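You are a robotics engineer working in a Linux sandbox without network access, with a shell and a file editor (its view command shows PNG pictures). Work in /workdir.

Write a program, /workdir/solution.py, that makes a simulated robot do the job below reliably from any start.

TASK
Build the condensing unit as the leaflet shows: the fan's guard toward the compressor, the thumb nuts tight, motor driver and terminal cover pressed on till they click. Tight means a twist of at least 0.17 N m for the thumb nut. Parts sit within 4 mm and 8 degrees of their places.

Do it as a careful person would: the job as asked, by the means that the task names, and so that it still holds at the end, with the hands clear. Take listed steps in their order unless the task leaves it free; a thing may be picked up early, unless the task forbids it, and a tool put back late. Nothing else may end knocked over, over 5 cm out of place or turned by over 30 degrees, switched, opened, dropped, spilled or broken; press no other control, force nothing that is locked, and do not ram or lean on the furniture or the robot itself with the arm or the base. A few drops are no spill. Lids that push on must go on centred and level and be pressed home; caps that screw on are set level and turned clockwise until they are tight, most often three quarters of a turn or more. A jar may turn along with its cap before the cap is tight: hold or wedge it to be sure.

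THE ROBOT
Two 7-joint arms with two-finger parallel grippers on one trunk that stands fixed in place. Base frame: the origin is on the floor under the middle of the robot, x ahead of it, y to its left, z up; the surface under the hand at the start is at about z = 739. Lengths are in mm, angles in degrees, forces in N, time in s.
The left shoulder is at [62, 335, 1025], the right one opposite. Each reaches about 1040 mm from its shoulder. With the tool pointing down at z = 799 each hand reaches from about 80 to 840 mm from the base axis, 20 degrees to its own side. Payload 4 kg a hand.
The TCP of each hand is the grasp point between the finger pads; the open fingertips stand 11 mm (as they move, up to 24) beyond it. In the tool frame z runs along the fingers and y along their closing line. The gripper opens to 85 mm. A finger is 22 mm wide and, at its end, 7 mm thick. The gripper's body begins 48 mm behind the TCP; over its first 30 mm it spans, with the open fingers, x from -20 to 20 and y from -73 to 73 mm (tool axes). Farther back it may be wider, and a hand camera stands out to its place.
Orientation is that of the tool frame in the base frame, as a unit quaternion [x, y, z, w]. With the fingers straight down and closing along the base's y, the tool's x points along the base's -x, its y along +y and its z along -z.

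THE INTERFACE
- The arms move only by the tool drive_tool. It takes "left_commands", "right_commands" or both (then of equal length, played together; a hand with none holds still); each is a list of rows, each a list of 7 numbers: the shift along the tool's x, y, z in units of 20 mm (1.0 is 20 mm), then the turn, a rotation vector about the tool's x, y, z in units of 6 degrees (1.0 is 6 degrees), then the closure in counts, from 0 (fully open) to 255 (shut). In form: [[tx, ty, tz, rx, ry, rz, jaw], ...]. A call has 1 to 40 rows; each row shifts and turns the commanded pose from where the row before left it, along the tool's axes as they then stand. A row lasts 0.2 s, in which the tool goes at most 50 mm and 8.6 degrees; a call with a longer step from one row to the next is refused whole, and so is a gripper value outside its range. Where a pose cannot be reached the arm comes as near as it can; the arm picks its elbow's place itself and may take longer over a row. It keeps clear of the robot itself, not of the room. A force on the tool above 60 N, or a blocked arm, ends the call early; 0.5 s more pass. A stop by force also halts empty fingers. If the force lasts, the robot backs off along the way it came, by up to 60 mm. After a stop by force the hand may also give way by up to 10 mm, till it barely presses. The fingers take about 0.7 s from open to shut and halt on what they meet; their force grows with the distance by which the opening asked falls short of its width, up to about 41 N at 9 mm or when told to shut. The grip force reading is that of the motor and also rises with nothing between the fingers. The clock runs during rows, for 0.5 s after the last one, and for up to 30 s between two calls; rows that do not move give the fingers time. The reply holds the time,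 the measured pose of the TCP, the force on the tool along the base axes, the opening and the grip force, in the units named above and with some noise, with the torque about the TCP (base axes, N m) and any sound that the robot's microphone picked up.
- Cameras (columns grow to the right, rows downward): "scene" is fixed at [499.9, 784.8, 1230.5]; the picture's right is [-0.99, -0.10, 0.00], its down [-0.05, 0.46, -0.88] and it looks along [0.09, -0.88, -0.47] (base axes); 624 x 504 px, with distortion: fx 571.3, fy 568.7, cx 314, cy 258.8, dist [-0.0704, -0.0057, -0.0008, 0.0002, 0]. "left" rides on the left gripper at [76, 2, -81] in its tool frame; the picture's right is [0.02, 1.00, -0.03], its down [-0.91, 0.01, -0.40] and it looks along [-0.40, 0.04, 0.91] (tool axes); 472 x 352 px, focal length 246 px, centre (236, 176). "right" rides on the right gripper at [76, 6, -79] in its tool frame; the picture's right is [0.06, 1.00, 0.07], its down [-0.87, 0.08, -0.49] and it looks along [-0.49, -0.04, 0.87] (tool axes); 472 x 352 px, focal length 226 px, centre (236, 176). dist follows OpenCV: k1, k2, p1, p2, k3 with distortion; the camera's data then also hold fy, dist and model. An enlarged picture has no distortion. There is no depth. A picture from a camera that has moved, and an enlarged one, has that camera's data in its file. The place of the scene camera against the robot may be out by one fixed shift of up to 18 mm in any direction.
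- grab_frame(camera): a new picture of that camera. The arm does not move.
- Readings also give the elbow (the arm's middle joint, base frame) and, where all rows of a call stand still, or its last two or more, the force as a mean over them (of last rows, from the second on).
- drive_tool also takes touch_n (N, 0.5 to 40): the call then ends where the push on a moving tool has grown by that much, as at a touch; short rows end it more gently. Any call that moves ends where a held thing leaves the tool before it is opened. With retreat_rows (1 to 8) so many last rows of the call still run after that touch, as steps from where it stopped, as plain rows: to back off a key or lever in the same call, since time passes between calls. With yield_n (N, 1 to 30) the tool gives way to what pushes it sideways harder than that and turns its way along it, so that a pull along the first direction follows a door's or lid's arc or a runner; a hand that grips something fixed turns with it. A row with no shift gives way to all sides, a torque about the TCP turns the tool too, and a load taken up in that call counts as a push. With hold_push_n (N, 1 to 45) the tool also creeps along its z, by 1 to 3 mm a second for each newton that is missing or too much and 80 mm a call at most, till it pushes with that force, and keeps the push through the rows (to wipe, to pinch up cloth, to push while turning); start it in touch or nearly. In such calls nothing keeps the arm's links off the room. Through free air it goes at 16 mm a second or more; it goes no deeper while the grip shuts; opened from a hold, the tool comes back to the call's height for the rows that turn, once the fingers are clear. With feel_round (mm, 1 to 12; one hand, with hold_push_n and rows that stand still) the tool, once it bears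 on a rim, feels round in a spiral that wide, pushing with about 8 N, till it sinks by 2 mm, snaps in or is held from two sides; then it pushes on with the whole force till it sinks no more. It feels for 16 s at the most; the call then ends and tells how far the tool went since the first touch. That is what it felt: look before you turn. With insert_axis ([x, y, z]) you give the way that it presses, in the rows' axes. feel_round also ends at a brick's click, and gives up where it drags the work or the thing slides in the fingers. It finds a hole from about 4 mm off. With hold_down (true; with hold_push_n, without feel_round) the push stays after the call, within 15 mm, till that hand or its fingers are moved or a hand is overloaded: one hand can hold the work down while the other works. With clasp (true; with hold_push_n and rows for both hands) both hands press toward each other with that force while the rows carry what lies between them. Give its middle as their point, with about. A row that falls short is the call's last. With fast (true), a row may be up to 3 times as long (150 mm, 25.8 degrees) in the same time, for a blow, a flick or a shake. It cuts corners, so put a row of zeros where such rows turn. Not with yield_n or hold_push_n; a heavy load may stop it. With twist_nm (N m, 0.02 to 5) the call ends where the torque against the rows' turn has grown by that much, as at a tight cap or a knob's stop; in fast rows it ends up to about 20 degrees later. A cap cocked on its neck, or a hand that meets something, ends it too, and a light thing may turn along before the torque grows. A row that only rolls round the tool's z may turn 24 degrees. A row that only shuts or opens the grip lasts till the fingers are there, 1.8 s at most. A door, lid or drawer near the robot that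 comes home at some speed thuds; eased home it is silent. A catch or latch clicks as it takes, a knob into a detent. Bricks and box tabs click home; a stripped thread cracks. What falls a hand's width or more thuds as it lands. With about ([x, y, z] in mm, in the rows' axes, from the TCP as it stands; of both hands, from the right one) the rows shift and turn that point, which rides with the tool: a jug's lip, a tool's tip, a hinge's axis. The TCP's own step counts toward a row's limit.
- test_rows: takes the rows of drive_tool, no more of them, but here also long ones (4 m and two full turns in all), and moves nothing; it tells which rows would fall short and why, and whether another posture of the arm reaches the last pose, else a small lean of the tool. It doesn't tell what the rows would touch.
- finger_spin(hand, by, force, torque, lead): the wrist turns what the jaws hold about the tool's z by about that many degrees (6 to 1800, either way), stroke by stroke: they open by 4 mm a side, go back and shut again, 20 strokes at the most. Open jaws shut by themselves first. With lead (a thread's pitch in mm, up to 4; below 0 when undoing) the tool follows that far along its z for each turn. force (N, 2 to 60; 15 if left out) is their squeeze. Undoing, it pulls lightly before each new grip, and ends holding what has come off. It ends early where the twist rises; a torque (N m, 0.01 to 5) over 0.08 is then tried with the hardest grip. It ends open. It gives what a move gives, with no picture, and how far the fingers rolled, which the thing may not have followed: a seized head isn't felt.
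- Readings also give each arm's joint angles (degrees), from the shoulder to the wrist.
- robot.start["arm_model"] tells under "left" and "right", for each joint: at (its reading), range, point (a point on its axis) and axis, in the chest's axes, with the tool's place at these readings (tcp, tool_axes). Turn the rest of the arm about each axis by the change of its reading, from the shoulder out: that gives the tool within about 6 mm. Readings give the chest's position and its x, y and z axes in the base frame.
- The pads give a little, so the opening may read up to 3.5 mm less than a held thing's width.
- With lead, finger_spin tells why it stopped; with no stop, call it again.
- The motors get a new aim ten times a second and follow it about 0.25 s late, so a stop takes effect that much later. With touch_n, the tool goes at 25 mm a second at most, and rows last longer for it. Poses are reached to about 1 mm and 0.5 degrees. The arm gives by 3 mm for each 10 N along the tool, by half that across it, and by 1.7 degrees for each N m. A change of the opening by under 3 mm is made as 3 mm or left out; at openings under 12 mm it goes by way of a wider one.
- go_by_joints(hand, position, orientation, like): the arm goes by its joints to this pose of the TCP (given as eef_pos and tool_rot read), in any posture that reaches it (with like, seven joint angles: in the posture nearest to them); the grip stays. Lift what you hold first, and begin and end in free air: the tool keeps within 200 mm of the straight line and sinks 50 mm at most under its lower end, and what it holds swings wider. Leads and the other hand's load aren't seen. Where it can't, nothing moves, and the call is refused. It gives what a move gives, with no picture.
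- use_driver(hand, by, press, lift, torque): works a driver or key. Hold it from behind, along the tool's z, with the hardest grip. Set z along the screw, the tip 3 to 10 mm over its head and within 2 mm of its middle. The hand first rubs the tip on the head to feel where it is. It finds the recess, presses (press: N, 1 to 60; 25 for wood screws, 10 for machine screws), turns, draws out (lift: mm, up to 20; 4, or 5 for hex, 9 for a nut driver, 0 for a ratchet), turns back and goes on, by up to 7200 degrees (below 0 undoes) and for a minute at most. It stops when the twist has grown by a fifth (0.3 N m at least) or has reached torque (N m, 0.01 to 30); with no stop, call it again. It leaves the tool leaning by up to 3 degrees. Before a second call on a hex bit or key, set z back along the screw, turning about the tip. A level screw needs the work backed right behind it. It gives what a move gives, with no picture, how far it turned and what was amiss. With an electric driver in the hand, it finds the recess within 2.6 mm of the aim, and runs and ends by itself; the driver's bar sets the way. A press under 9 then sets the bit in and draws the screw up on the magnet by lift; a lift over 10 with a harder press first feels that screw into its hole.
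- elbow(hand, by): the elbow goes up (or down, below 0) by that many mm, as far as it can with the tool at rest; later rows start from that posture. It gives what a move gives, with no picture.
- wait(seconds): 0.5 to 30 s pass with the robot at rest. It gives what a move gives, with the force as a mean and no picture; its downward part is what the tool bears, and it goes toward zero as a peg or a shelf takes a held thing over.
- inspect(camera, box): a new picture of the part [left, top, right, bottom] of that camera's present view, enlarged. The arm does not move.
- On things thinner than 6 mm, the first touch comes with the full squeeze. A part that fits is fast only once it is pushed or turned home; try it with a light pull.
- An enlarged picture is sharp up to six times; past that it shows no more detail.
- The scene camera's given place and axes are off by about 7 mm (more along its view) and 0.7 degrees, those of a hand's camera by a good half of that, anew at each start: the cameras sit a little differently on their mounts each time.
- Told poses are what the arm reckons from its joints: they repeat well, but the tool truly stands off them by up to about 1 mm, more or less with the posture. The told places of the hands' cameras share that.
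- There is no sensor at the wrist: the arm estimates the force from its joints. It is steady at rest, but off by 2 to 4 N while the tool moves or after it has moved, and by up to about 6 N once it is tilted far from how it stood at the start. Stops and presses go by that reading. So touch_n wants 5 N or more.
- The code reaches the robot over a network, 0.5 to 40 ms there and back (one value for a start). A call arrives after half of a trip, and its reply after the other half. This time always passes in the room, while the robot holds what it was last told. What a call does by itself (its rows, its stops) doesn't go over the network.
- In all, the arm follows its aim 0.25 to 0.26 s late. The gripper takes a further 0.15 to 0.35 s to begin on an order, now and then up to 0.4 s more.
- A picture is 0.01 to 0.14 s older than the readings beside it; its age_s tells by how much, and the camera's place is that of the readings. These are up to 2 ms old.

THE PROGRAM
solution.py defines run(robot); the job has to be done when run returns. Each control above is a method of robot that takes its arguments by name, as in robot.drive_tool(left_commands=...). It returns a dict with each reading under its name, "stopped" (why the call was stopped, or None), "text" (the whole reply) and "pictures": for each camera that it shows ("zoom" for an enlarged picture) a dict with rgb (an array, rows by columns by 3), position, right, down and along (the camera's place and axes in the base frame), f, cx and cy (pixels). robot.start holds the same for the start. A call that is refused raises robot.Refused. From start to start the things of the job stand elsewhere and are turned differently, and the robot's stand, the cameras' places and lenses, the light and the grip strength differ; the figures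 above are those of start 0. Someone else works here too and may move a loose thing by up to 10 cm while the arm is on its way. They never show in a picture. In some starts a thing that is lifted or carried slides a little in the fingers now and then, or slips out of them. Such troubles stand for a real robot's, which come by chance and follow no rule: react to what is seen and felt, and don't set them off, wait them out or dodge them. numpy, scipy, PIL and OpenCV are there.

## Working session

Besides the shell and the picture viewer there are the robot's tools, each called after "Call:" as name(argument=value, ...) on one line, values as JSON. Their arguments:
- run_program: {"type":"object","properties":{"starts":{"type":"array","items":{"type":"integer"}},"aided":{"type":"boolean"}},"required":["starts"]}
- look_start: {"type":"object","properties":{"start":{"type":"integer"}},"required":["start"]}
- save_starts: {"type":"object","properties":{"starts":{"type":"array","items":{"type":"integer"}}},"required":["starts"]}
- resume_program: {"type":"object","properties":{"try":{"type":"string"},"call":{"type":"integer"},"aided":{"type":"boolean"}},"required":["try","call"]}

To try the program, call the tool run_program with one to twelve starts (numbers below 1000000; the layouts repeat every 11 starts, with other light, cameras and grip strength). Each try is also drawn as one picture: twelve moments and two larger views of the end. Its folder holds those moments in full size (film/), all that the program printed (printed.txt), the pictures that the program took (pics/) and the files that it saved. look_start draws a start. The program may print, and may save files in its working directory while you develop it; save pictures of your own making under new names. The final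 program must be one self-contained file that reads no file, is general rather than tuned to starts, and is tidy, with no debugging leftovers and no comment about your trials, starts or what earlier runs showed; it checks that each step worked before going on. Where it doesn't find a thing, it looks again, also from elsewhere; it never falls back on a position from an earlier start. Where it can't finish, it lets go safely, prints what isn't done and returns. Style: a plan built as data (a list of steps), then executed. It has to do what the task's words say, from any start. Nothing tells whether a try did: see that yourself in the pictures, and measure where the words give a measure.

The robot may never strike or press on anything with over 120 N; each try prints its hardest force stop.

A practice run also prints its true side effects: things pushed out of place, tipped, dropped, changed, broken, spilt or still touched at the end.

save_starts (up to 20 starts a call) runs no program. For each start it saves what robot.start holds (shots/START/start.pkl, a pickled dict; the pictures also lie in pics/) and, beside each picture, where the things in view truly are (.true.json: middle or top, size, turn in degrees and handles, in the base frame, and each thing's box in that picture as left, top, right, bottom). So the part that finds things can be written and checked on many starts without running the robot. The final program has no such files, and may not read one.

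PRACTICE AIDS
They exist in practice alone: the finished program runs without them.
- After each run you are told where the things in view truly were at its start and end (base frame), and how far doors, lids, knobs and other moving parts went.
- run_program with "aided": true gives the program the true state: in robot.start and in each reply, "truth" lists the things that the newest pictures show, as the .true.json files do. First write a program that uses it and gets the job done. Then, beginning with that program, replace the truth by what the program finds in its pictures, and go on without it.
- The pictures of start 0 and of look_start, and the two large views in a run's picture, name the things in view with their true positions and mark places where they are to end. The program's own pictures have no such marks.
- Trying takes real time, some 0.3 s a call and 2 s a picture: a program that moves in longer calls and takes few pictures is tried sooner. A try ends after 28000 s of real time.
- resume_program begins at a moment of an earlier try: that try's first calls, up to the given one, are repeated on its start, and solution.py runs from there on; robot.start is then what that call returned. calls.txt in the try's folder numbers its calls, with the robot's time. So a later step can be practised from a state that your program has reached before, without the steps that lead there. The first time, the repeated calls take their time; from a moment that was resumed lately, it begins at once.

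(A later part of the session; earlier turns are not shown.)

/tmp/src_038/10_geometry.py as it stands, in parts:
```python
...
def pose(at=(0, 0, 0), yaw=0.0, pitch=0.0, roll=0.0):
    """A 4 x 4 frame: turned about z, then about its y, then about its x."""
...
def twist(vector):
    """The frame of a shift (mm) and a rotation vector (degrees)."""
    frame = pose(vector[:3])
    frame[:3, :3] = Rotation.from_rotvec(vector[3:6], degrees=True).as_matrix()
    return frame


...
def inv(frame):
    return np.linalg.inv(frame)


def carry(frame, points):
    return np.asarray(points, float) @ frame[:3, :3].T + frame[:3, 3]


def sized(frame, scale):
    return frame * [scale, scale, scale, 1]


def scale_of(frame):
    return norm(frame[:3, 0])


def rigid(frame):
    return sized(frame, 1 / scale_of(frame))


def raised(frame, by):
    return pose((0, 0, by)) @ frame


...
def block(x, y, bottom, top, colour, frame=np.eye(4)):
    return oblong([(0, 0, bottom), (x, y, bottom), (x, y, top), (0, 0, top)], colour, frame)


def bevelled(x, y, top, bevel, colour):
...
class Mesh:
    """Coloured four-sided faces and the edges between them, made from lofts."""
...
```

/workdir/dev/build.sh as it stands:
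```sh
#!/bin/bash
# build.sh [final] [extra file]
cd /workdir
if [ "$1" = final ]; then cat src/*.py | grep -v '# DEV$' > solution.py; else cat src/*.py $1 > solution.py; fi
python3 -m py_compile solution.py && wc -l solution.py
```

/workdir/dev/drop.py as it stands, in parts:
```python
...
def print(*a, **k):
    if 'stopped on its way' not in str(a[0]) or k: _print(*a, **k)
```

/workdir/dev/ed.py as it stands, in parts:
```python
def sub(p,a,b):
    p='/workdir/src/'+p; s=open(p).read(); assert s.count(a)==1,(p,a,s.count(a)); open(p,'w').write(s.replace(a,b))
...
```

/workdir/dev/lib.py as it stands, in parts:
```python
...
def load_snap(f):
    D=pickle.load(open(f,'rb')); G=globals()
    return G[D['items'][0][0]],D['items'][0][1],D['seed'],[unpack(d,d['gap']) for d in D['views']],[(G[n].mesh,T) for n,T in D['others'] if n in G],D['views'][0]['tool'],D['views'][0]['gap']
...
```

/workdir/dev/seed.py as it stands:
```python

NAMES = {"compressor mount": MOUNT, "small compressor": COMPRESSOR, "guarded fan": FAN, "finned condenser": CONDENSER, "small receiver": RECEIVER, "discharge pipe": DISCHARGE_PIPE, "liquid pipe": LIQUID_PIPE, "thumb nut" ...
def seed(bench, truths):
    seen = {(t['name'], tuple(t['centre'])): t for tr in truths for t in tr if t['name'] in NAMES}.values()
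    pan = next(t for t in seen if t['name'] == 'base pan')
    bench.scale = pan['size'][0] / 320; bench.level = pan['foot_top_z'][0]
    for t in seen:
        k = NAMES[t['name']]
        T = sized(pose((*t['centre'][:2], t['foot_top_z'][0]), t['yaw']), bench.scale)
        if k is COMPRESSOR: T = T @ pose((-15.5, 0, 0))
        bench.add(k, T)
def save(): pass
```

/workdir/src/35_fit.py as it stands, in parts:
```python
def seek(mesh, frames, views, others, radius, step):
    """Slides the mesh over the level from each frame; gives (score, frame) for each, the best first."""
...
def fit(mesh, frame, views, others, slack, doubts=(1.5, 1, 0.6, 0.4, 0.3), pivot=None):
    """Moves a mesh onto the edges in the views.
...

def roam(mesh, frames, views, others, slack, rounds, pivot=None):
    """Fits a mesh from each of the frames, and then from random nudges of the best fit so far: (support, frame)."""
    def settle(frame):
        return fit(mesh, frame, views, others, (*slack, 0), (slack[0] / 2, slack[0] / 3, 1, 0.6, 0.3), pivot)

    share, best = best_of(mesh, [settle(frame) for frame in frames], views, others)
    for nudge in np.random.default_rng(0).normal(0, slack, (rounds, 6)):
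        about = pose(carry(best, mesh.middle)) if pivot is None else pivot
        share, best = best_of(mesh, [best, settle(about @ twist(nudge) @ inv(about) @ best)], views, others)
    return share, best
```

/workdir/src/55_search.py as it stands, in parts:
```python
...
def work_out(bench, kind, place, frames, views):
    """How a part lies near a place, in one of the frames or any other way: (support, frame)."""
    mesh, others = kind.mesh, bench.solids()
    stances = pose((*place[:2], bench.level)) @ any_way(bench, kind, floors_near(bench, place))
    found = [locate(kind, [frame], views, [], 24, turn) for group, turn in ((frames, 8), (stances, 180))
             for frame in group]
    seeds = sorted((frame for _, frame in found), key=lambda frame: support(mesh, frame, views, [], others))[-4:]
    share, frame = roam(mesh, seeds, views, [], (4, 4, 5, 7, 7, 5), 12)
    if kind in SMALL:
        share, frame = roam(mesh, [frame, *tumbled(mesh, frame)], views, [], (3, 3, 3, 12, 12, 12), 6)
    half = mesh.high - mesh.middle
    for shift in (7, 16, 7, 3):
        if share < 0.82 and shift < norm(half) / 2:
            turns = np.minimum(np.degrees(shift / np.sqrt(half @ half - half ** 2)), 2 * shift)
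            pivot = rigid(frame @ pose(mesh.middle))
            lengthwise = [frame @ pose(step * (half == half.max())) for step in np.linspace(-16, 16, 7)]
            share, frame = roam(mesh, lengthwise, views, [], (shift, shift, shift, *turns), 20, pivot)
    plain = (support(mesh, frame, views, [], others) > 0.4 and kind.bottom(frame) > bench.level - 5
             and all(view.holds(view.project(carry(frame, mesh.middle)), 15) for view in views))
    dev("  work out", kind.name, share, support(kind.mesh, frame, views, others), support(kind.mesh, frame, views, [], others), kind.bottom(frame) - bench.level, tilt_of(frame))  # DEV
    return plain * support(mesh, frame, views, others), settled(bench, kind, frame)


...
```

View /workdir/view/s.png

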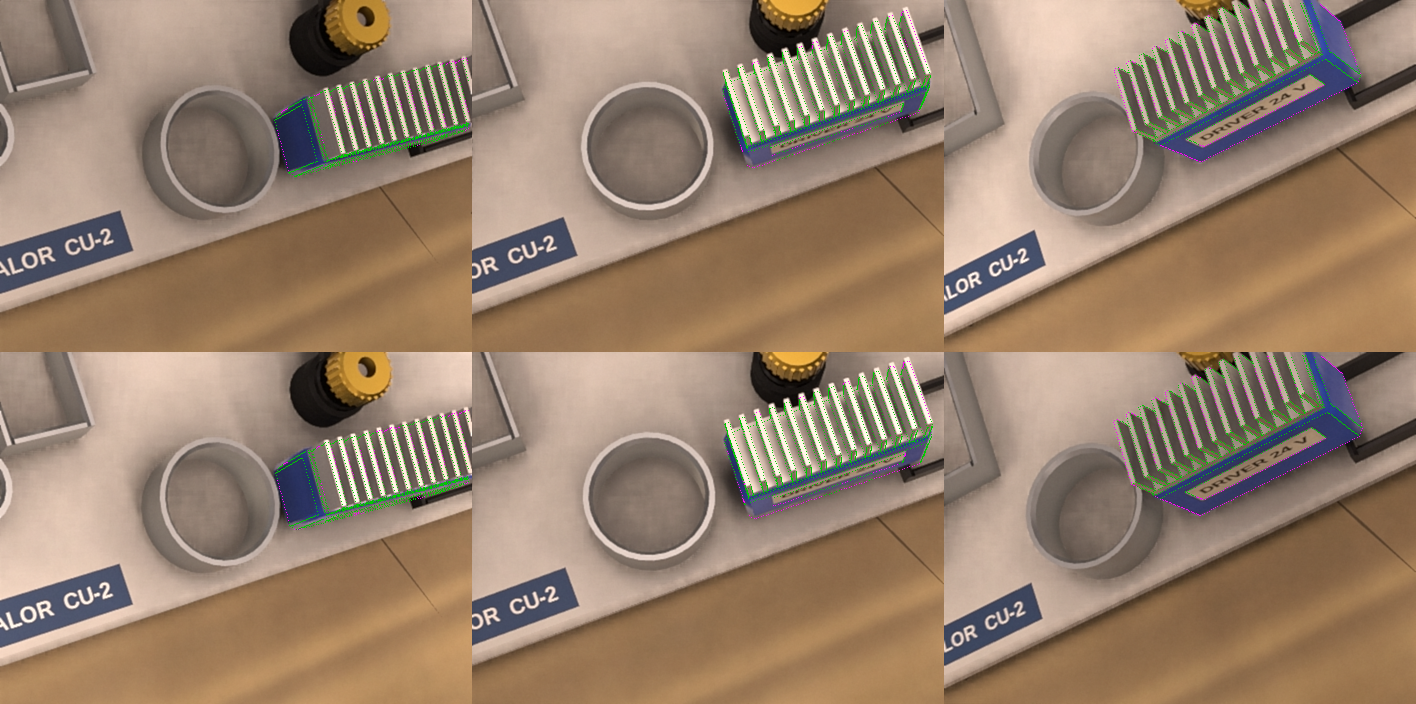

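```bash
cd /workdir && cat > /tmp/t3.py <<'E'
exec(open('dev/lib.py').read())
kind,T,seed_,views,others,tool,gap=load_snap(f'runs/038_start223/snaps/165.pkl')
mesh=kind.mesh; s=scale_of(T)
fs=[sized(pose((598,90,784),92,p),s)@pose(-mesh.middle) for p in (7,-7)]
sh,F=roam(mesh,fs,views,[],(2,2,2,2,2,2),4)
plain=Mesh(bevelled(35, 13, 34, 2, "blue"), block(33, 12, 34, 50, "grey"),block(25, 13.1, 13.8, 27.2, "white"))
plain2=Mesh(block(35, 13, 0,34, "blue"), block(33, 12, 34, 50, "grey"))
P=rigid(F@pose(mesh.middle)); N=np.random.default_rng(0).normal(0,(4,2,4,3,6,3),(60,6))
def trial(name,f):
    t0=time.time(); ok=0
    for n in N:
        G=f(P@twist(n)@inv(P)@F); ok+=np.abs(carry(G,mesh.corners)-carry(F,mesh.corners)).max()<2
    print(name,ok,round((time.time()-t0)/60,2),flush=True)
sl=(7,7,7,14,10,10,0); D=(3.5,2.3,1,.6,.3)
trial('cur',lambda G:fit(mesh,G,views,[],sl,D))
trial('plain',lambda G:fit(mesh,fit(plain,G,views,[],sl,D),views,[],sl,(.6,.3)))
trial('plain long',lambda G:fit(mesh,fit(plain,G,views,[],sl,(5,4,3,2.5,2,1.5,1)),views,[],sl,(.6,.3)))
trial('plain2',lambda G:fit(mesh,fit(plain2,G,views,[],sl,D),views,[],sl,(.6,.3)))
import copy
for sg in (3,5):
    bl=[]
    for v in views:
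        w=copy.copy(v); k=sg; w.rgb=cv2.resize(cv2.GaussianBlur(v.rgb,(0,0),k),None,fx=1/k,fy=1/k,interpolation=cv2.INTER_AREA); w.f=v.f/k; w.centre=(v.centre+.5)/k-.5; w.size=np.array(w.rgb.shape[1::-1]); w.maps={}; bl.append(w)
    trial(f'blur{sg}',lambda G:fit(mesh,fit(mesh,G,bl,[],sl,(5,3.5,2.3,1.5)),views,[],sl,(1,.6,.3)))
    trial(f'blur{sg} plain',lambda G:fit(mesh,fit(plain,G,bl,[],sl,(5,3.5,2.3,1.5)),views,[],sl,(1,.6,.3)))
E
python3 /tmp/t3.py
```

```text
cur 4 0.18
plain 3 0.12
plain long 0 0.19
plain2 2 0.1
blur3 3 0.11
blur3 plain 0 0.09
blur5 6 0.1
blur5 plain 6 0.08
```

```bash
cd /workdir && python3 - <<'E'
s=open('/tmp/t3.py').read().split("trial('cur'")[0]
s+='''
def g(G,zs,st,D): return fit(mesh,seek(mesh,[raised(G,z) for z in zs],views,[],12,st)[0][1],views,[],sl,D)
trial('seek2d 1.5',lambda G:g(G,[0],1.5,(2,1,.6,.3)))
trial('seek3d 2',lambda G:g(G,range(-9,10,3),2,(2,1,.6,.3)))
trial('seek3d 1.5 long',lambda G:g(G,range(-9,10,3),1.5,(2,1.5,1,1,.6,.3)))
'''
exec(s)
E
```

```text
seek2d 1.5 11 0.18
seek3d 2 11 0.38
seek3d 1.5 long 16 0.58
```

```bash
cd /workdir && python3 - <<'E'
exec(open('dev/ed.py').read())
sub('55_search.py','''            lengthwise = [frame @ pose(step * (half == half.max())) for step in np.linspace(-16, 16, 7)]
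            share, frame = roam(mesh, lengthwise, views, [], (shift, shift, shift, *turns), 20, pivot)
''','''            share, frame = roam(mesh, [frame], views, [], (shift, shift, shift, *turns), 25, pivot, radius)
''')
sub('55_search.py','for shift in (7, 16, 7, 3):','for shift, radius in ((5, 14), (7, 0), (16, 0), (5, 14), (3, 14)):')
sub('55_search.py','if share < 0.82 and shift','if share < 0.79 and shift')
sub('35_fit.py','''def roam(mesh, frames, views, others, slack, rounds, pivot=None):
    """Fits a mesh from each of the frames, and then from random nudges of the best fit so far: (support, frame)."""
    def settle(frame):
''','''def roam(mesh, frames, views, others, slack, rounds, pivot=None, radius=0):
    """Fits a mesh from each of the frames, and then from random nudges of the best fit so far: (support, frame).

    Before each fit, it is slid over the level to the best place within the radius.
    """
    def settle(frame):
        frame = seek(mesh, [frame], views, others, radius, 1.5)[0][1] if radius else frame
''')
E
(OMP_NUM_THREADS=1 OPENBLAS_NUM_THREADS=1 timeout 570 python3 dev/ex_test.py '038_start223/snaps/*_899_*.png' '038_start223/snaps/*_1009_*.png' '038_start223/snaps/*_530_*.png' '038_start230/snaps/*examine*.png' '038_start220/snaps/*examine_rec*.png'; cat dev/ex_last.txt)
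```

```text
Counter({'ok': 4, 'none': 2})

none 038_start220 161 receiver 0.00 tilt 92 bot 0 | None 14s
ok 038_start220 162 receiver 0.89 tilt 88 bot 0 | ('small receiver', array([ 0., -1., -1.]), 89, 1) 6s
none 038_start223 119 motor driver 0.51 tilt 90 bot 6 | None 108s
ok 038_start223 165 motor driver 0.79 tilt 8 bot 11 | ('motor driver', array([-1.,  0., -1.]), 7, 41) 127s
ok 038_start223 178 motor driver 0.81 tilt 8 bot 11 | ('motor driver', array([-1.,  0., -1.]), 7, 41) 142s
ok 038_start230 114 fan 0.93 tilt 12 bot 13 | ('guarded fan', array([-0.,  0., -1.]), 12, 25) 28s
```

```bash
cd /workdir && sed -n 72,224p src/20_models.py; cat dev/drop.py
```

```text
def pipe_mesh(span, radius, length, colour):
    bend = [(span / 2 - 16.4 * t * t, 34 - 16.4 * (1 - t) ** 2) for t in np.linspace(0, 1, 7)]
    half = [(span / 2, 0), *bend]
    return Mesh(tube([(-x, z) for x, z in half] + half[::-1], 3.95, "copper"),
                lathe([(3.95, -length - 7), (radius, -length), (radius, length), (3.95, length + 7)], colour,
                      pose((0, 0, 34), pitch=90), 24))


@dataclass
class Handle:
    """Where the fingers can take a part."""
    at: tuple
    width: float            # between the pads
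    depth: float            # how far past its middle the fingertips go
    bearings: tuple = (0,)  # where the hand's camera may be, seen from the part
    leans: tuple = (0,)     # sideways leans of the hand that it allows
    squeeze: float = 12     # how far under the width the jaws are told to go
    lift: float = 25        # how far the hand rises till the part hangs free


@dataclass(eq=False)
class Kind:
    """A kind of thing."""
    name: str
    mesh: Mesh
    period: float               # the turn after which it looks the same, 0 if it is round
    handles: tuple = ()
    rests: tuple = ((0, 0),)    # how it can rest on the bench, the best way first: tipped by how much, and which way
    pegs: tuple = ((0, 0, 0),)  # the points that have to meet the seat
    flip: float = 360           # the roll after which it looks the same
    weight: float = 0           # N, where it matters
    slender: bool = False       # it can roll between the pads, and its ends need a closer look

    def __post_init__(self):
        self.points = self.mesh.scatter(int(min(self.mesh.areas.sum() / 14, 7000)))[0]
        rolls, yaws = np.arange(0, 360, self.flip), np.arange(0, 360, self.period or 15)
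        self.turns = np.array([pose(self.mesh.middle * UP, yaw, roll=roll) @ pose(-self.mesh.middle * UP)
                               for roll in rolls for yaw in yaws])

    def bottom(self, frame):
        return carry(frame, self.mesh.quads)[..., 2].min()

    def stance(self, scale, tip=0, way=0):
        """Its frame when it rests on the origin, tipped like that."""
        frame = sized(pose(pitch=tip) @ pose(yaw=-way), scale) @ pose(-self.mesh.middle * UP)
        return raised(frame, -self.bottom(frame))

    def period_in(self, frame):
        """The turn about the vertical after which it looks the same."""
        return self.period if abs(tilt_of(frame) - 90) > 85 else 360


UPRIGHT, ON_SIDE, UPSIDE_DOWN = (0, 0), (90, 0), (180, 0)
EIGHTHS = 0, -22.5, 22.5, -45, 45

PAN = Kind("base pan", pan_mesh(), 360)
BOARD = Kind("parts board", Mesh(block(90, 120, 0, 15, "wood")), 180)
MOUNT = Kind("mount", mount_mesh(), 0,
             handles=(Handle((0, 0, 11), 27, 8, squeeze=5), Handle((0, 0, 8), 16, 4, leans=(90,), squeeze=5)),
             rests=(UPRIGHT, ON_SIDE), flip=180)
NUT = Kind("thumb nut", nut_mesh(), 0,
           handles=(Handle((0, 0, 12), 24.5, 8), Handle((0, 0, 4), 24.5, 9.5), Handle((0, 0, 8), 16, 5, leans=(90,))),
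           rests=(UPRIGHT, ON_SIDE, UPSIDE_DOWN, (45, 0)))
COVER = Kind("terminal cover", cover_mesh(), 0,
             handles=(Handle((0, 0, 13), 25.3, 7), Handle((0, 0, 5), 25.3, 10), Handle((0, 0, 9), 18, 4, leans=(90,))),
             rests=(UPRIGHT, ON_SIDE, UPSIDE_DOWN))
COMPRESSOR = Kind("compressor", compressor_mesh(), 360,
                  handles=(Handle((0, 0, 66), 56, 14, (*range(15, 106, 15), *range(195, 286, 15))),),
                  rests=(UPRIGHT, (102, 180), (102, 300), (92, 45), (92, 75)),
                  pegs=tuple(foot[:3, 3] for foot in FEET), weight=7)
DRIVER = Kind("motor driver", driver_mesh(), 180,
              handles=(Handle((0, 0, 30), 26, 14), Handle((0, 0, 22), 70, 9, (90,))),
              rests=(UPRIGHT, ON_SIDE, (90, 90), UPSIDE_DOWN), pegs=((-35, 0, 0), (35, 0, 0)))
FAN = Kind("fan", Mesh(block(12.5, 46, 0, 92, "black")), 360,
           handles=(Handle((0, 0, 78), 25, 18, (90, 270)),),
           rests=(UPRIGHT, ON_SIDE), pegs=((0, -46, 0), (0, 46, 0)), flip=90)
RECEIVER = Kind("receiver", receiver_mesh(), 0, handles=(Handle((0, 0, 84), 40, 12),), rests=(UPRIGHT, ON_SIDE))
CONDENSER = Kind("condenser", condenser_mesh(), 180,
                 handles=(Handle((0, 0, 107), 18, 12, (90,)),
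                          Handle((0, 60, 129.5), 15.2, 6.5, (0, 180), squeeze=4, lift=130)),
                 rests=(UPRIGHT, ON_SIDE), pegs=((0, -60, 0), (0, 60, 0)))
LIQUID_PIPE = Kind("liquid pipe", pipe_mesh(91.4, 10.9, 20, "black"), 180,
                   handles=(Handle((0, 0, 34), 21, 14, leans=EIGHTHS), Handle((45.7, 0, 11), 7.5, 6, (90, 270))),
                   rests=((90, 90),), pegs=((-45.7, 0, 0), (45.7, 0, 0)), slender=True)
DISCHARGE_PIPE = Kind("discharge pipe", pipe_mesh(179.3, 8.9, 28, "copper"), 180,
                      handles=(Handle((0, 0, 34), 17.5, 14, leans=EIGHTHS), Handle((89.65, 0, 11), 7.5, 6, (90, 270))),
                      rests=((90, 90),), pegs=((-89.65, 0, 0), (89.65, 0, 0)), slender=True)

WIDE = 85.0


def fingertip(gap):
    """How far the fingertips stand beyond the TCP; they swing on links."""
    return np.sqrt(57.5 ** 2 - (gap / 2 - 5.5) ** 2) - 32.8


def pads_mesh(gap):
    tip, arc = fingertip(gap), np.radians(np.linspace(0, 90, 5))
    half = [(11, tip - 37.5), *zip(6.1 + 4.9 * np.cos(arc), tip - 4.9 + 4.9 * np.sin(arc))]
    outline = half + [(-x, z) for x, z in half[::-1]]
    rings = [np.array([(x, -gap / 2 - y, z) for x, z in outline]) for y in (0.1, 2.05, 6.7)]
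    rings = [0 * rings[0] + rings[0].mean(0), *rings, 0 * rings[-1] + rings[-1].mean(0)]
    return Mesh(*[(carry(pose(yaw=yaw), rings), "black black grey") for yaw in (0, 180)])


@lru_cache(maxsize=None)
def fingers_mesh(gap, pads=True):
    """What the fingers hide from the hand's camera."""
    tip, y, lofts = fingertip(gap), gap / 2, []
    for side in (pose(), pose(yaw=180)):
        links = [(y + 1, tip - 40), (5, -85), (75, -90), (y + 33, tip - 46), (y + 10, tip - 37)]
        lofts += [block(8, 4, tip - 45, tip - 5, "black", side @ pose((0, y + 10.6, 0))),
                  prism(links, -16, 16, "black", side @ pose(yaw=90, roll=90))]
        if pads:
            lofts.append(block(12, 4.2, tip - 38, tip + 0.8, "black", side @ pose((0, y + 3.4, 0))))
    return Mesh(*lofts)


def hand_boxes(gap):
    """Boxes round the half of the hand with y above 0, as their low and high corners."""
    tip, y = fingertip(gap), gap / 2
    return np.array([[(-11, y, tip - 38), (11, y + 7, tip + 1)],
                     [(-7, y + 7, tip - 38), (7, y + 14, tip - 5)],
                     [(-14, y + 1, tip - 50), (14, y + 16, tip - 37)],
                     [(-15, y, tip - 60), (15, y + 33, tip - 43)],
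                     [(-18, y / 2 + 4, -60), (18, y / 2 + 50, tip - 60)],
                     [(-20, 0, -95), (20, 30, -48)],
                     [(-16, 0, -95), (16, y / 4 + 63, -58)],
                     [(-52, 0, -122), (0, 16, -84)],
                     [(30, 0, -128), (106, 21, -76)],
                     [(0, 0, -170), (74, 48, -140)],
                     [(-42, 0, -330), (42, 42, -95)]]).transpose(1, 0, 2)


@lru_cache(maxsize=None)
def hand_points(gap, spacing=40):
    """Points all over the hand."""
    grids = [[np.linspace(low, high, int((high - low) / spacing) + 2) for low, high in box]
             for box in hand_boxes(gap).transpose(1, 2, 0)[1:]]
    return np.r_[np.unique(pads_mesh(gap).quads.reshape(-1, 3), axis=0),
                 [(x, side * y, z) for grid in grids for x, y, z, side in itertools.product(*grid, (1, -1))]]


def hand_clearance(tool, gap, points):
    """The least distance from the hand to any of the points, up to 40 mm."""
    local = carry(inv(tool), points)
    local[:, 1] = np.abs(local[:, 1])
    local = local[(local[:, 2] < 65) & (local[:, 1] < 115) & (np.abs(local[:, 0] - 25) < 120), None]
    low, high = hand_boxes(gap)
    outside = np.maximum(np.maximum(low - local, local - high), 0)
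    return float(np.sqrt((outside ** 2).sum(2).min(initial=1600)))
_follow, _drive, _checkpoint = Bench.follow, Arm.drive, checkpoint
DROP = dict(step=None, done=set(), rng=None, cut=None, kinds=None, far=0.9)
def checkpoint(bench, name):
    if name != 'trouble': DROP['step'] = name
    _checkpoint(bench, name)
def follow(self, arm, goal):
    if DROP['rng'] is None: DROP['rng'] = np.random.default_rng(int(abs(arm.mount[0, 3]) * 1e4))
    if arm.load and DROP['step'] not in DROP['done'] and str(DROP['step']).startswith('set') and (DROP['kinds'] is None or arm.load.kind in DROP['kinds']):
        DROP['done'].add(DROP['step']); DROP['cut'] = DROP['rng'].uniform(0, DROP['far'])
    _follow(self, arm, goal)
def drive(self, rows, **options):
    if DROP['cut'] is None: return _drive(self, rows, **options)
    k, DROP['cut'] = int(DROP['cut'] * len(rows)), None
    rows = [list(r) for r in rows[:k + 2]]
    for r in rows[k:]: r[6] = float(max(3 * (WIDE - self.gap - 12), 0))
    _drive(self, rows); self.rest(3)
    dev('INJECTED DROP', self.load.kind.name, self.load.middle)
    return False
Bench.follow, Arm.drive = follow, drive
DROP['kinds'] = [k for k in STOCK if k is not FAN]
_open, _recover, FAILS = open_steps, recover, Counter()
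def recover(bench):
    FAILS[DROP['step']] += 1; _recover(bench)
def open_steps(bench):
    for name in [n for n in FAILS if FAILS[n] == 4]:
        print('GIVEN UP', name); FAILS[name] += 1
    return [s for s in _open(bench) if FAILS[s[0]] < 4]
_print = print
def print(*a, **k):
    if 'stopped on its way' not in str(a[0]) or k: _print(*a, **k)
```

```bash
cd /workdir && cat dev/notight.py; sed -i "s/^DROP\['kinds'\] = .*/DROP['kinds'] = list(STOCK)/" dev/drop.py; dev/build.sh "dev/notight.py dev/drop.py"; for r in 220 221 227; do grep "==" runs/038_start$r/dev.txt | tail -1; done
```

```text
PLAN = [s for s in PLAN if s[1] is not tighten]
2218 solution.py
[760] == set the discharge pipe 2038
[588] == set the discharge pipe 1778
[576] == set the discharge pipe 2138
```

```bash
cd /workdir && ls && cat dev/build.sh && wc -l src/* && cat dev/drop.py dev/notight.py
```

```text
__pycache__
dev
pics
runs
shots
solution.py
src
start0
view
#!/bin/bash
# build.sh [final] [extra file]
cd /workdir
if [ "$1" = final ]; then cat src/*.py | grep -v '# DEV$' > solution.py; else cat src/*.py $1 > solution.py; fi
python3 -m py_compile solution.py && wc -l solution.py
    24 src/00_head.py
    42 src/01_dev.py
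   181 src/10_geometry.py
   224 src/20_models.py
   112 src/30_view.py
   113 src/35_fit.py
   134 src/37_colour.py
   234 src/40_arm.py
   189 src/50_bench.py
   279 src/55_search.py
   110 src/60_grips.py
   452 src/70_skills.py
    93 src/80_plan.py
  2187 total
_follow, _drive, _checkpoint = Bench.follow, Arm.drive, checkpoint
DROP = dict(step=None, done=set(), rng=None, cut=None, kinds=None, far=0.9)
def checkpoint(bench, name):
    if name != 'trouble': DROP['step'] = name
    _checkpoint(bench, name)
def follow(self, arm, goal):
    if DROP['rng'] is None: DROP['rng'] = np.random.default_rng(int(abs(arm.mount[0, 3]) * 1e4))
    if arm.load and DROP['step'] not in DROP['done'] and str(DROP['step']).startswith('set') and (DROP['kinds'] is None or arm.load.kind in DROP['kinds']):
        DROP['done'].add(DROP['step']); DROP['cut'] = DROP['rng'].uniform(0, DROP['far'])
    _follow(self, arm, goal)
def drive(self, rows, **options):
    if DROP['cut'] is None: return _drive(self, rows, **options)
    k, DROP['cut'] = int(DROP['cut'] * len(rows)), None
    rows = [list(r) for r in rows[:k + 2]]
    for r in rows[k:]: r[6] = float(max(3 * (WIDE - self.gap - 12), 0))
    _drive(self, rows); self.rest(3)
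    dev('INJECTED DROP', self.load.kind.name, self.load.middle)
    return False
Bench.follow, Arm.drive = follow, drive
DROP['kinds'] = list(STOCK)
_open, _recover, FAILS = open_steps, recover, Counter()
def recover(bench):
    FAILS[DROP['step']] += 1; _recover(bench)
def open_steps(bench):
    for name in [n for n in FAILS if FAILS[n] == 4]:
        print('GIVEN UP', name); FAILS[name] += 1
    return [s for s in _open(bench) if FAILS[s[0]] < 4]
_print = print
def print(*a, **k):
    if 'stopped on its way' not in str(a[0]) or k: _print(*a, **k)
PLAN = [s for s in PLAN if s[1] is not tighten]
```

```bash
cd /workdir && cat src/00_head.py src/01_dev.py src/80_plan.py
```

```text
"""Builds the condensing unit of the leaflet with two arms and their hand cameras.

Every part has a mesh, which is fitted to the edges in enlarged pictures: on the bench, in the hand and in its seat.
PLAN lists the steps; each one is checked by sight, touch or sound before the next begins.
Lengths are in mm and angles in degrees. Meshes and seats are drawn at one nominal size and scaled to what is seen.
"""
import itertools
import re
from collections import Counter, defaultdict
from contextlib import suppress
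from dataclasses import dataclass
from functools import lru_cache, partial
from operator import itemgetter

import cv2
import numpy as np
from scipy.spatial import cKDTree
from scipy.spatial.transform import Rotation

UP = np.array([0.0, 0.0, 1.0])


class Trouble(Exception):
    """A step did not go as it should."""
import pickle, os, time  # DEV
np.set_printoptions(precision=2, suppress=True, linewidth=200)  # DEV
COUNT = [0, 0]  # DEV
def dev(*a): print(f"[{COUNT[1]}]", *[round(float(x), 2) if isinstance(x, (float, np.floating)) else x for x in a], flush=True, file=open('dev.txt', 'a') if os.path.exists('log.txt') else None)  # DEV
def snap(tag, views, items, others=(), seed=None):  # DEV
    if not os.path.exists('printed.txt'): return  # DEV
    os.makedirs('snaps', exist_ok=True); ims = []; COUNT[0] += 1  # DEV
    for v in views:  # DEV
        im = np.clip(255 * (v.rgb[:, :, ::-1] / 255) ** .8, 0, 255).astype(np.uint8).copy()  # DEV
        for mesh, T in items:  # DEV
            loc, n, rim = v.trace(mesh, T, others, 3)  # DEV
            for p, r in zip(np.rint(v.project(carry(T, loc))).astype(int), rim): im[p[1], p[0]] = (255, 0, 255) if r > .5 else (0, 220, 0)  # DEV
        cv2.putText(im, f'{COUNT[0]} [{COUNT[1]}] {tag}', (5, 15), 0, .5, (0, 0, 255), 1); ims.append(im)  # DEV
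    cv2.imwrite(f'snaps/{COUNT[0]:03d}_{COUNT[1]}_{tag.replace(" ", "_")}.png', np.hstack(ims))  # DEV
    names = {id(k.mesh): n for n, k in globals().items() if isinstance(k, Kind)}  # DEV
    pickle.dump(dict(views=[pack(v) for v in views], items=[(names.get(id(m)), T) for m, T in items], others=[(names.get(id(m)), T) for m, T in others], seed=seed), open(f'snaps/{COUNT[0]:03d}.pkl', 'wb'))  # DEV
class Spy:  # DEV
    def __init__(s, robot): s.robot = robot; s.start = robot.start; s.Refused = robot.Refused; s.log = open('log.txt', 'w'); s.truth = robot.start.get('truth')  # DEV
    def __getattr__(s, name):  # DEV
        def call(**k):  # DEV
            r = getattr(s.robot, name)(**k); COUNT[1] += 1; s.truth = r.get('truth')  # DEV
            if s.truth: pickle.dump((COUNT[1], name, s.truth), open('truth.pkl', 'ab'))  # DEV
            a = k.get('hand') or k.get('camera') or ('left' if 'left_commands' in k else 'right')  # DEV
            extra = [l for l in r['text'].split('\n') if not l.startswith(('left_', 'right_', 'chest', 't:', 'left joints', 'right joints'))]  # DEV
            print(COUNT[1], name, {x: (len(y) if x.endswith('commands') else y) for x, y in k.items()}, *[r.get(x) for x in ('t', a + '_eef_pos', a + '_ft_force', a + '_wrist_torque', a + '_finger_gap', a + '_finger_force', a + '_joint angles') if x in r], extra if name != 'inspect' else '', file=s.log, flush=True)  # DEV
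            return r  # DEV
        return call  # DEV
def pack(v): return dict(frame=v.frame, f=v.f, centre=v.centre, png=cv2.imencode('.png', v.rgb.astype(np.uint8))[1], tool=v.covers[0][1], gap=v.gap)  # DEV
STATE = None; T0 = time.time()  # DEV
def seats(): return [s[3] for s in PLAN if len(s) > 3]  # DEV
def checkpoint(bench, name):  # DEV
    dev('==', name, round(time.time() - T0)); names = {id(k): n for n, k in globals().items() if isinstance(k, Kind)}  # DEV
    os.makedirs('states', exist_ok=True); pickle.dump((name, bench.level, bench.scale, bench.ground, [(names[id(t.kind)], t.frame, t.seat and seats().index(t.seat), t.fast, t.fallen) for t in bench.things], [(a.correction, a.opening, a.load and bench.things.index(a.load), a.hold) for a in bench.arms]), open(f'states/{COUNT[1]}.pkl', 'wb'))  # DEV
def resume(bench):  # DEV
    if STATE is None: return  # DEV
    name, bench.level, bench.scale, bench.ground, things, arms = STATE  # DEV
    bench.things = [Thing(globals()[n], f, None if s is None else seats()[s], *rest) for n, f, s, *rest in things]  # DEV
    for a, (c, o, l, h) in zip(bench.arms, arms): a.correction, a.opening, a.load, a.hold = c, o, None if l is None else bench.things[l], h  # DEV
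    if name == 'trouble' and hasattr(a.robot, 'Refused'): recover(bench)  # DEV
def truly(bench, frame):  # DEV
    t = min(getattr(bench.arms[0].robot, 'truth', None) or [dict(centre=(0, 0, 0))], key=lambda t: norm(t.get('centre', (0, 0, 0)) - carry(frame, (0, 0, 8))))  # DEV
    return [t.get(k) for k in ('centre', 'yaw', 'tilt')]  # DEV


# ---------------------------------------------------------------- the plan

def is_measured(bench):
    return bench.scale is not None


def is_within_reach(bench):
    if not is_measured(bench) or sum(nut.fast for nut in bench.all(NUT)) == len(STUDS):
        return is_measured(bench)
    return can_turn_nuts(bench, bench.first(PAN).frame, 30, 3)


def is_seated(bench, seat):
    return seat.part(bench) is not None


def is_fast(bench, seat):
    return is_seated(bench, seat) and seat.part(bench).fast


def on(host, *points):
    return [(host, point) for point in points]


MOUNT_SEATS = [Seat(MOUNT, 31, on(PAN, (*stud, 12))) for stud in STUDS]
COMPRESSOR_PLACE = Seat(COMPRESSOR, 15, on(PAN, *[(*stud, 28) for stud in STUDS]))
NUT_SEATS = [Seat(NUT, 4, on(PAN, (*stud, 39.5))) for stud in STUDS]
DRIVER_SEAT = Seat(DRIVER, 8, on(PAN, (77, -76, 12), (147, -76, 12)))
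COVER_SEAT = Seat(COVER, 9, on(COMPRESSOR, (11, -6, 83)))
FAN_SEAT = Seat(FAN, 18, on(PAN, (-75, -26, 12), (-75, 66, 12)))
RECEIVER_SEAT = Seat(RECEIVER, 20, on(PAN, (-22, -68, 12)))
CONDENSER_SEAT = Seat(CONDENSER, 20, on(PAN, (-109, -40, 12), (-109, 80, 12)))
LIQUID_SEAT = Seat(LIQUID_PIPE, 10, on(CONDENSER, (0, -60, 120)) + on(RECEIVER, (0, 0, 120)))
DISCHARGE_SEAT = Seat(DISCHARGE_PIPE, 10, on(CONDENSER, (0, 60, 120)) + on(COMPRESSOR, (-16, 8, 104)))

# Each step: its name, what does it, what tells that it is done, and the seat that these two are given.
PLAN = [
    ("find the base pan and the parts", prepare, is_measured),
    *[(f"set mount {k}", install, is_seated, seat) for k, seat in enumerate(MOUNT_SEATS, 1)],
    ("bring the studs within reach", draw_near, is_within_reach),
    ("set the compressor", install, is_seated, COMPRESSOR_PLACE),
    *[(f"set thumb nut {k}", install, is_seated, seat) for k, seat in enumerate(NUT_SEATS, 1)],
    *[(f"tighten thumb nut {k}", tighten, is_fast, seat) for k, seat in enumerate(NUT_SEATS, 1)],
    ("set the motor driver", install, is_seated, DRIVER_SEAT),
    ("press the motor driver home", press_home, is_fast, DRIVER_SEAT),
    ("set the terminal cover", install, is_seated, COVER_SEAT),
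    ("press the terminal cover home", press_home, is_fast, COVER_SEAT),
    ("set the fan", install, is_seated, FAN_SEAT),
    ("set the receiver", install, is_seated, RECEIVER_SEAT),
    ("set the condenser", install, is_seated, CONDENSER_SEAT),
    ("set the liquid pipe", install, is_seated, LIQUID_SEAT),
    ("set the discharge pipe", install, is_seated, DISCHARGE_SEAT),
]
ATTEMPTS = 10


def open_steps(bench):
    return [(name, action, arguments) for name, action, done, *arguments in PLAN if not done(bench, *arguments)]


def recover(bench):
    """After a trouble: frees the hands, and looks how things stand where it happened."""
    place = max(bench.arms, key=lambda arm: norm(arm.tool - arm.home)).tool[:3, 3]
    free_hands(bench)
    if is_measured(bench):
        take_stock(bench, place)


def run(robot):
    robot = Spy(robot)  # DEV
    bench, attempts = Bench(robot), Counter()
    resume(bench)  # DEV
    while (steps := open_steps(bench)) and attempts[steps[0][0]] < ATTEMPTS:
        name, action, arguments = steps[0]
        attempts[name] += 1
        checkpoint(bench, name)  # DEV
        try:
            for arm in bench.arms:
                if arm.wound:
                    dev("wound", arm.name, arm.reply[arm.name + "_joint angles"], arm.posture(arm.tool))  # DEV
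                    bench.park(arm)
            action(bench, *arguments)
        except (Trouble, robot.Refused) as trouble:
            print(f"Trouble with '{name}': {trouble}.")
            dev("TROUBLE", trouble); checkpoint(bench, "trouble")  # DEV
            with suppress(Trouble, robot.Refused):
                recover(bench)
    for arm in sorted(bench.arms, key=lambda arm: -norm(arm.tool - arm.home)):
        with suppress(Trouble, robot.Refused):
            bench.park(arm)
    print("Not done: " + "; ".join(name for name, *_ in steps) + "." if steps else "The condensing unit is built.")
```

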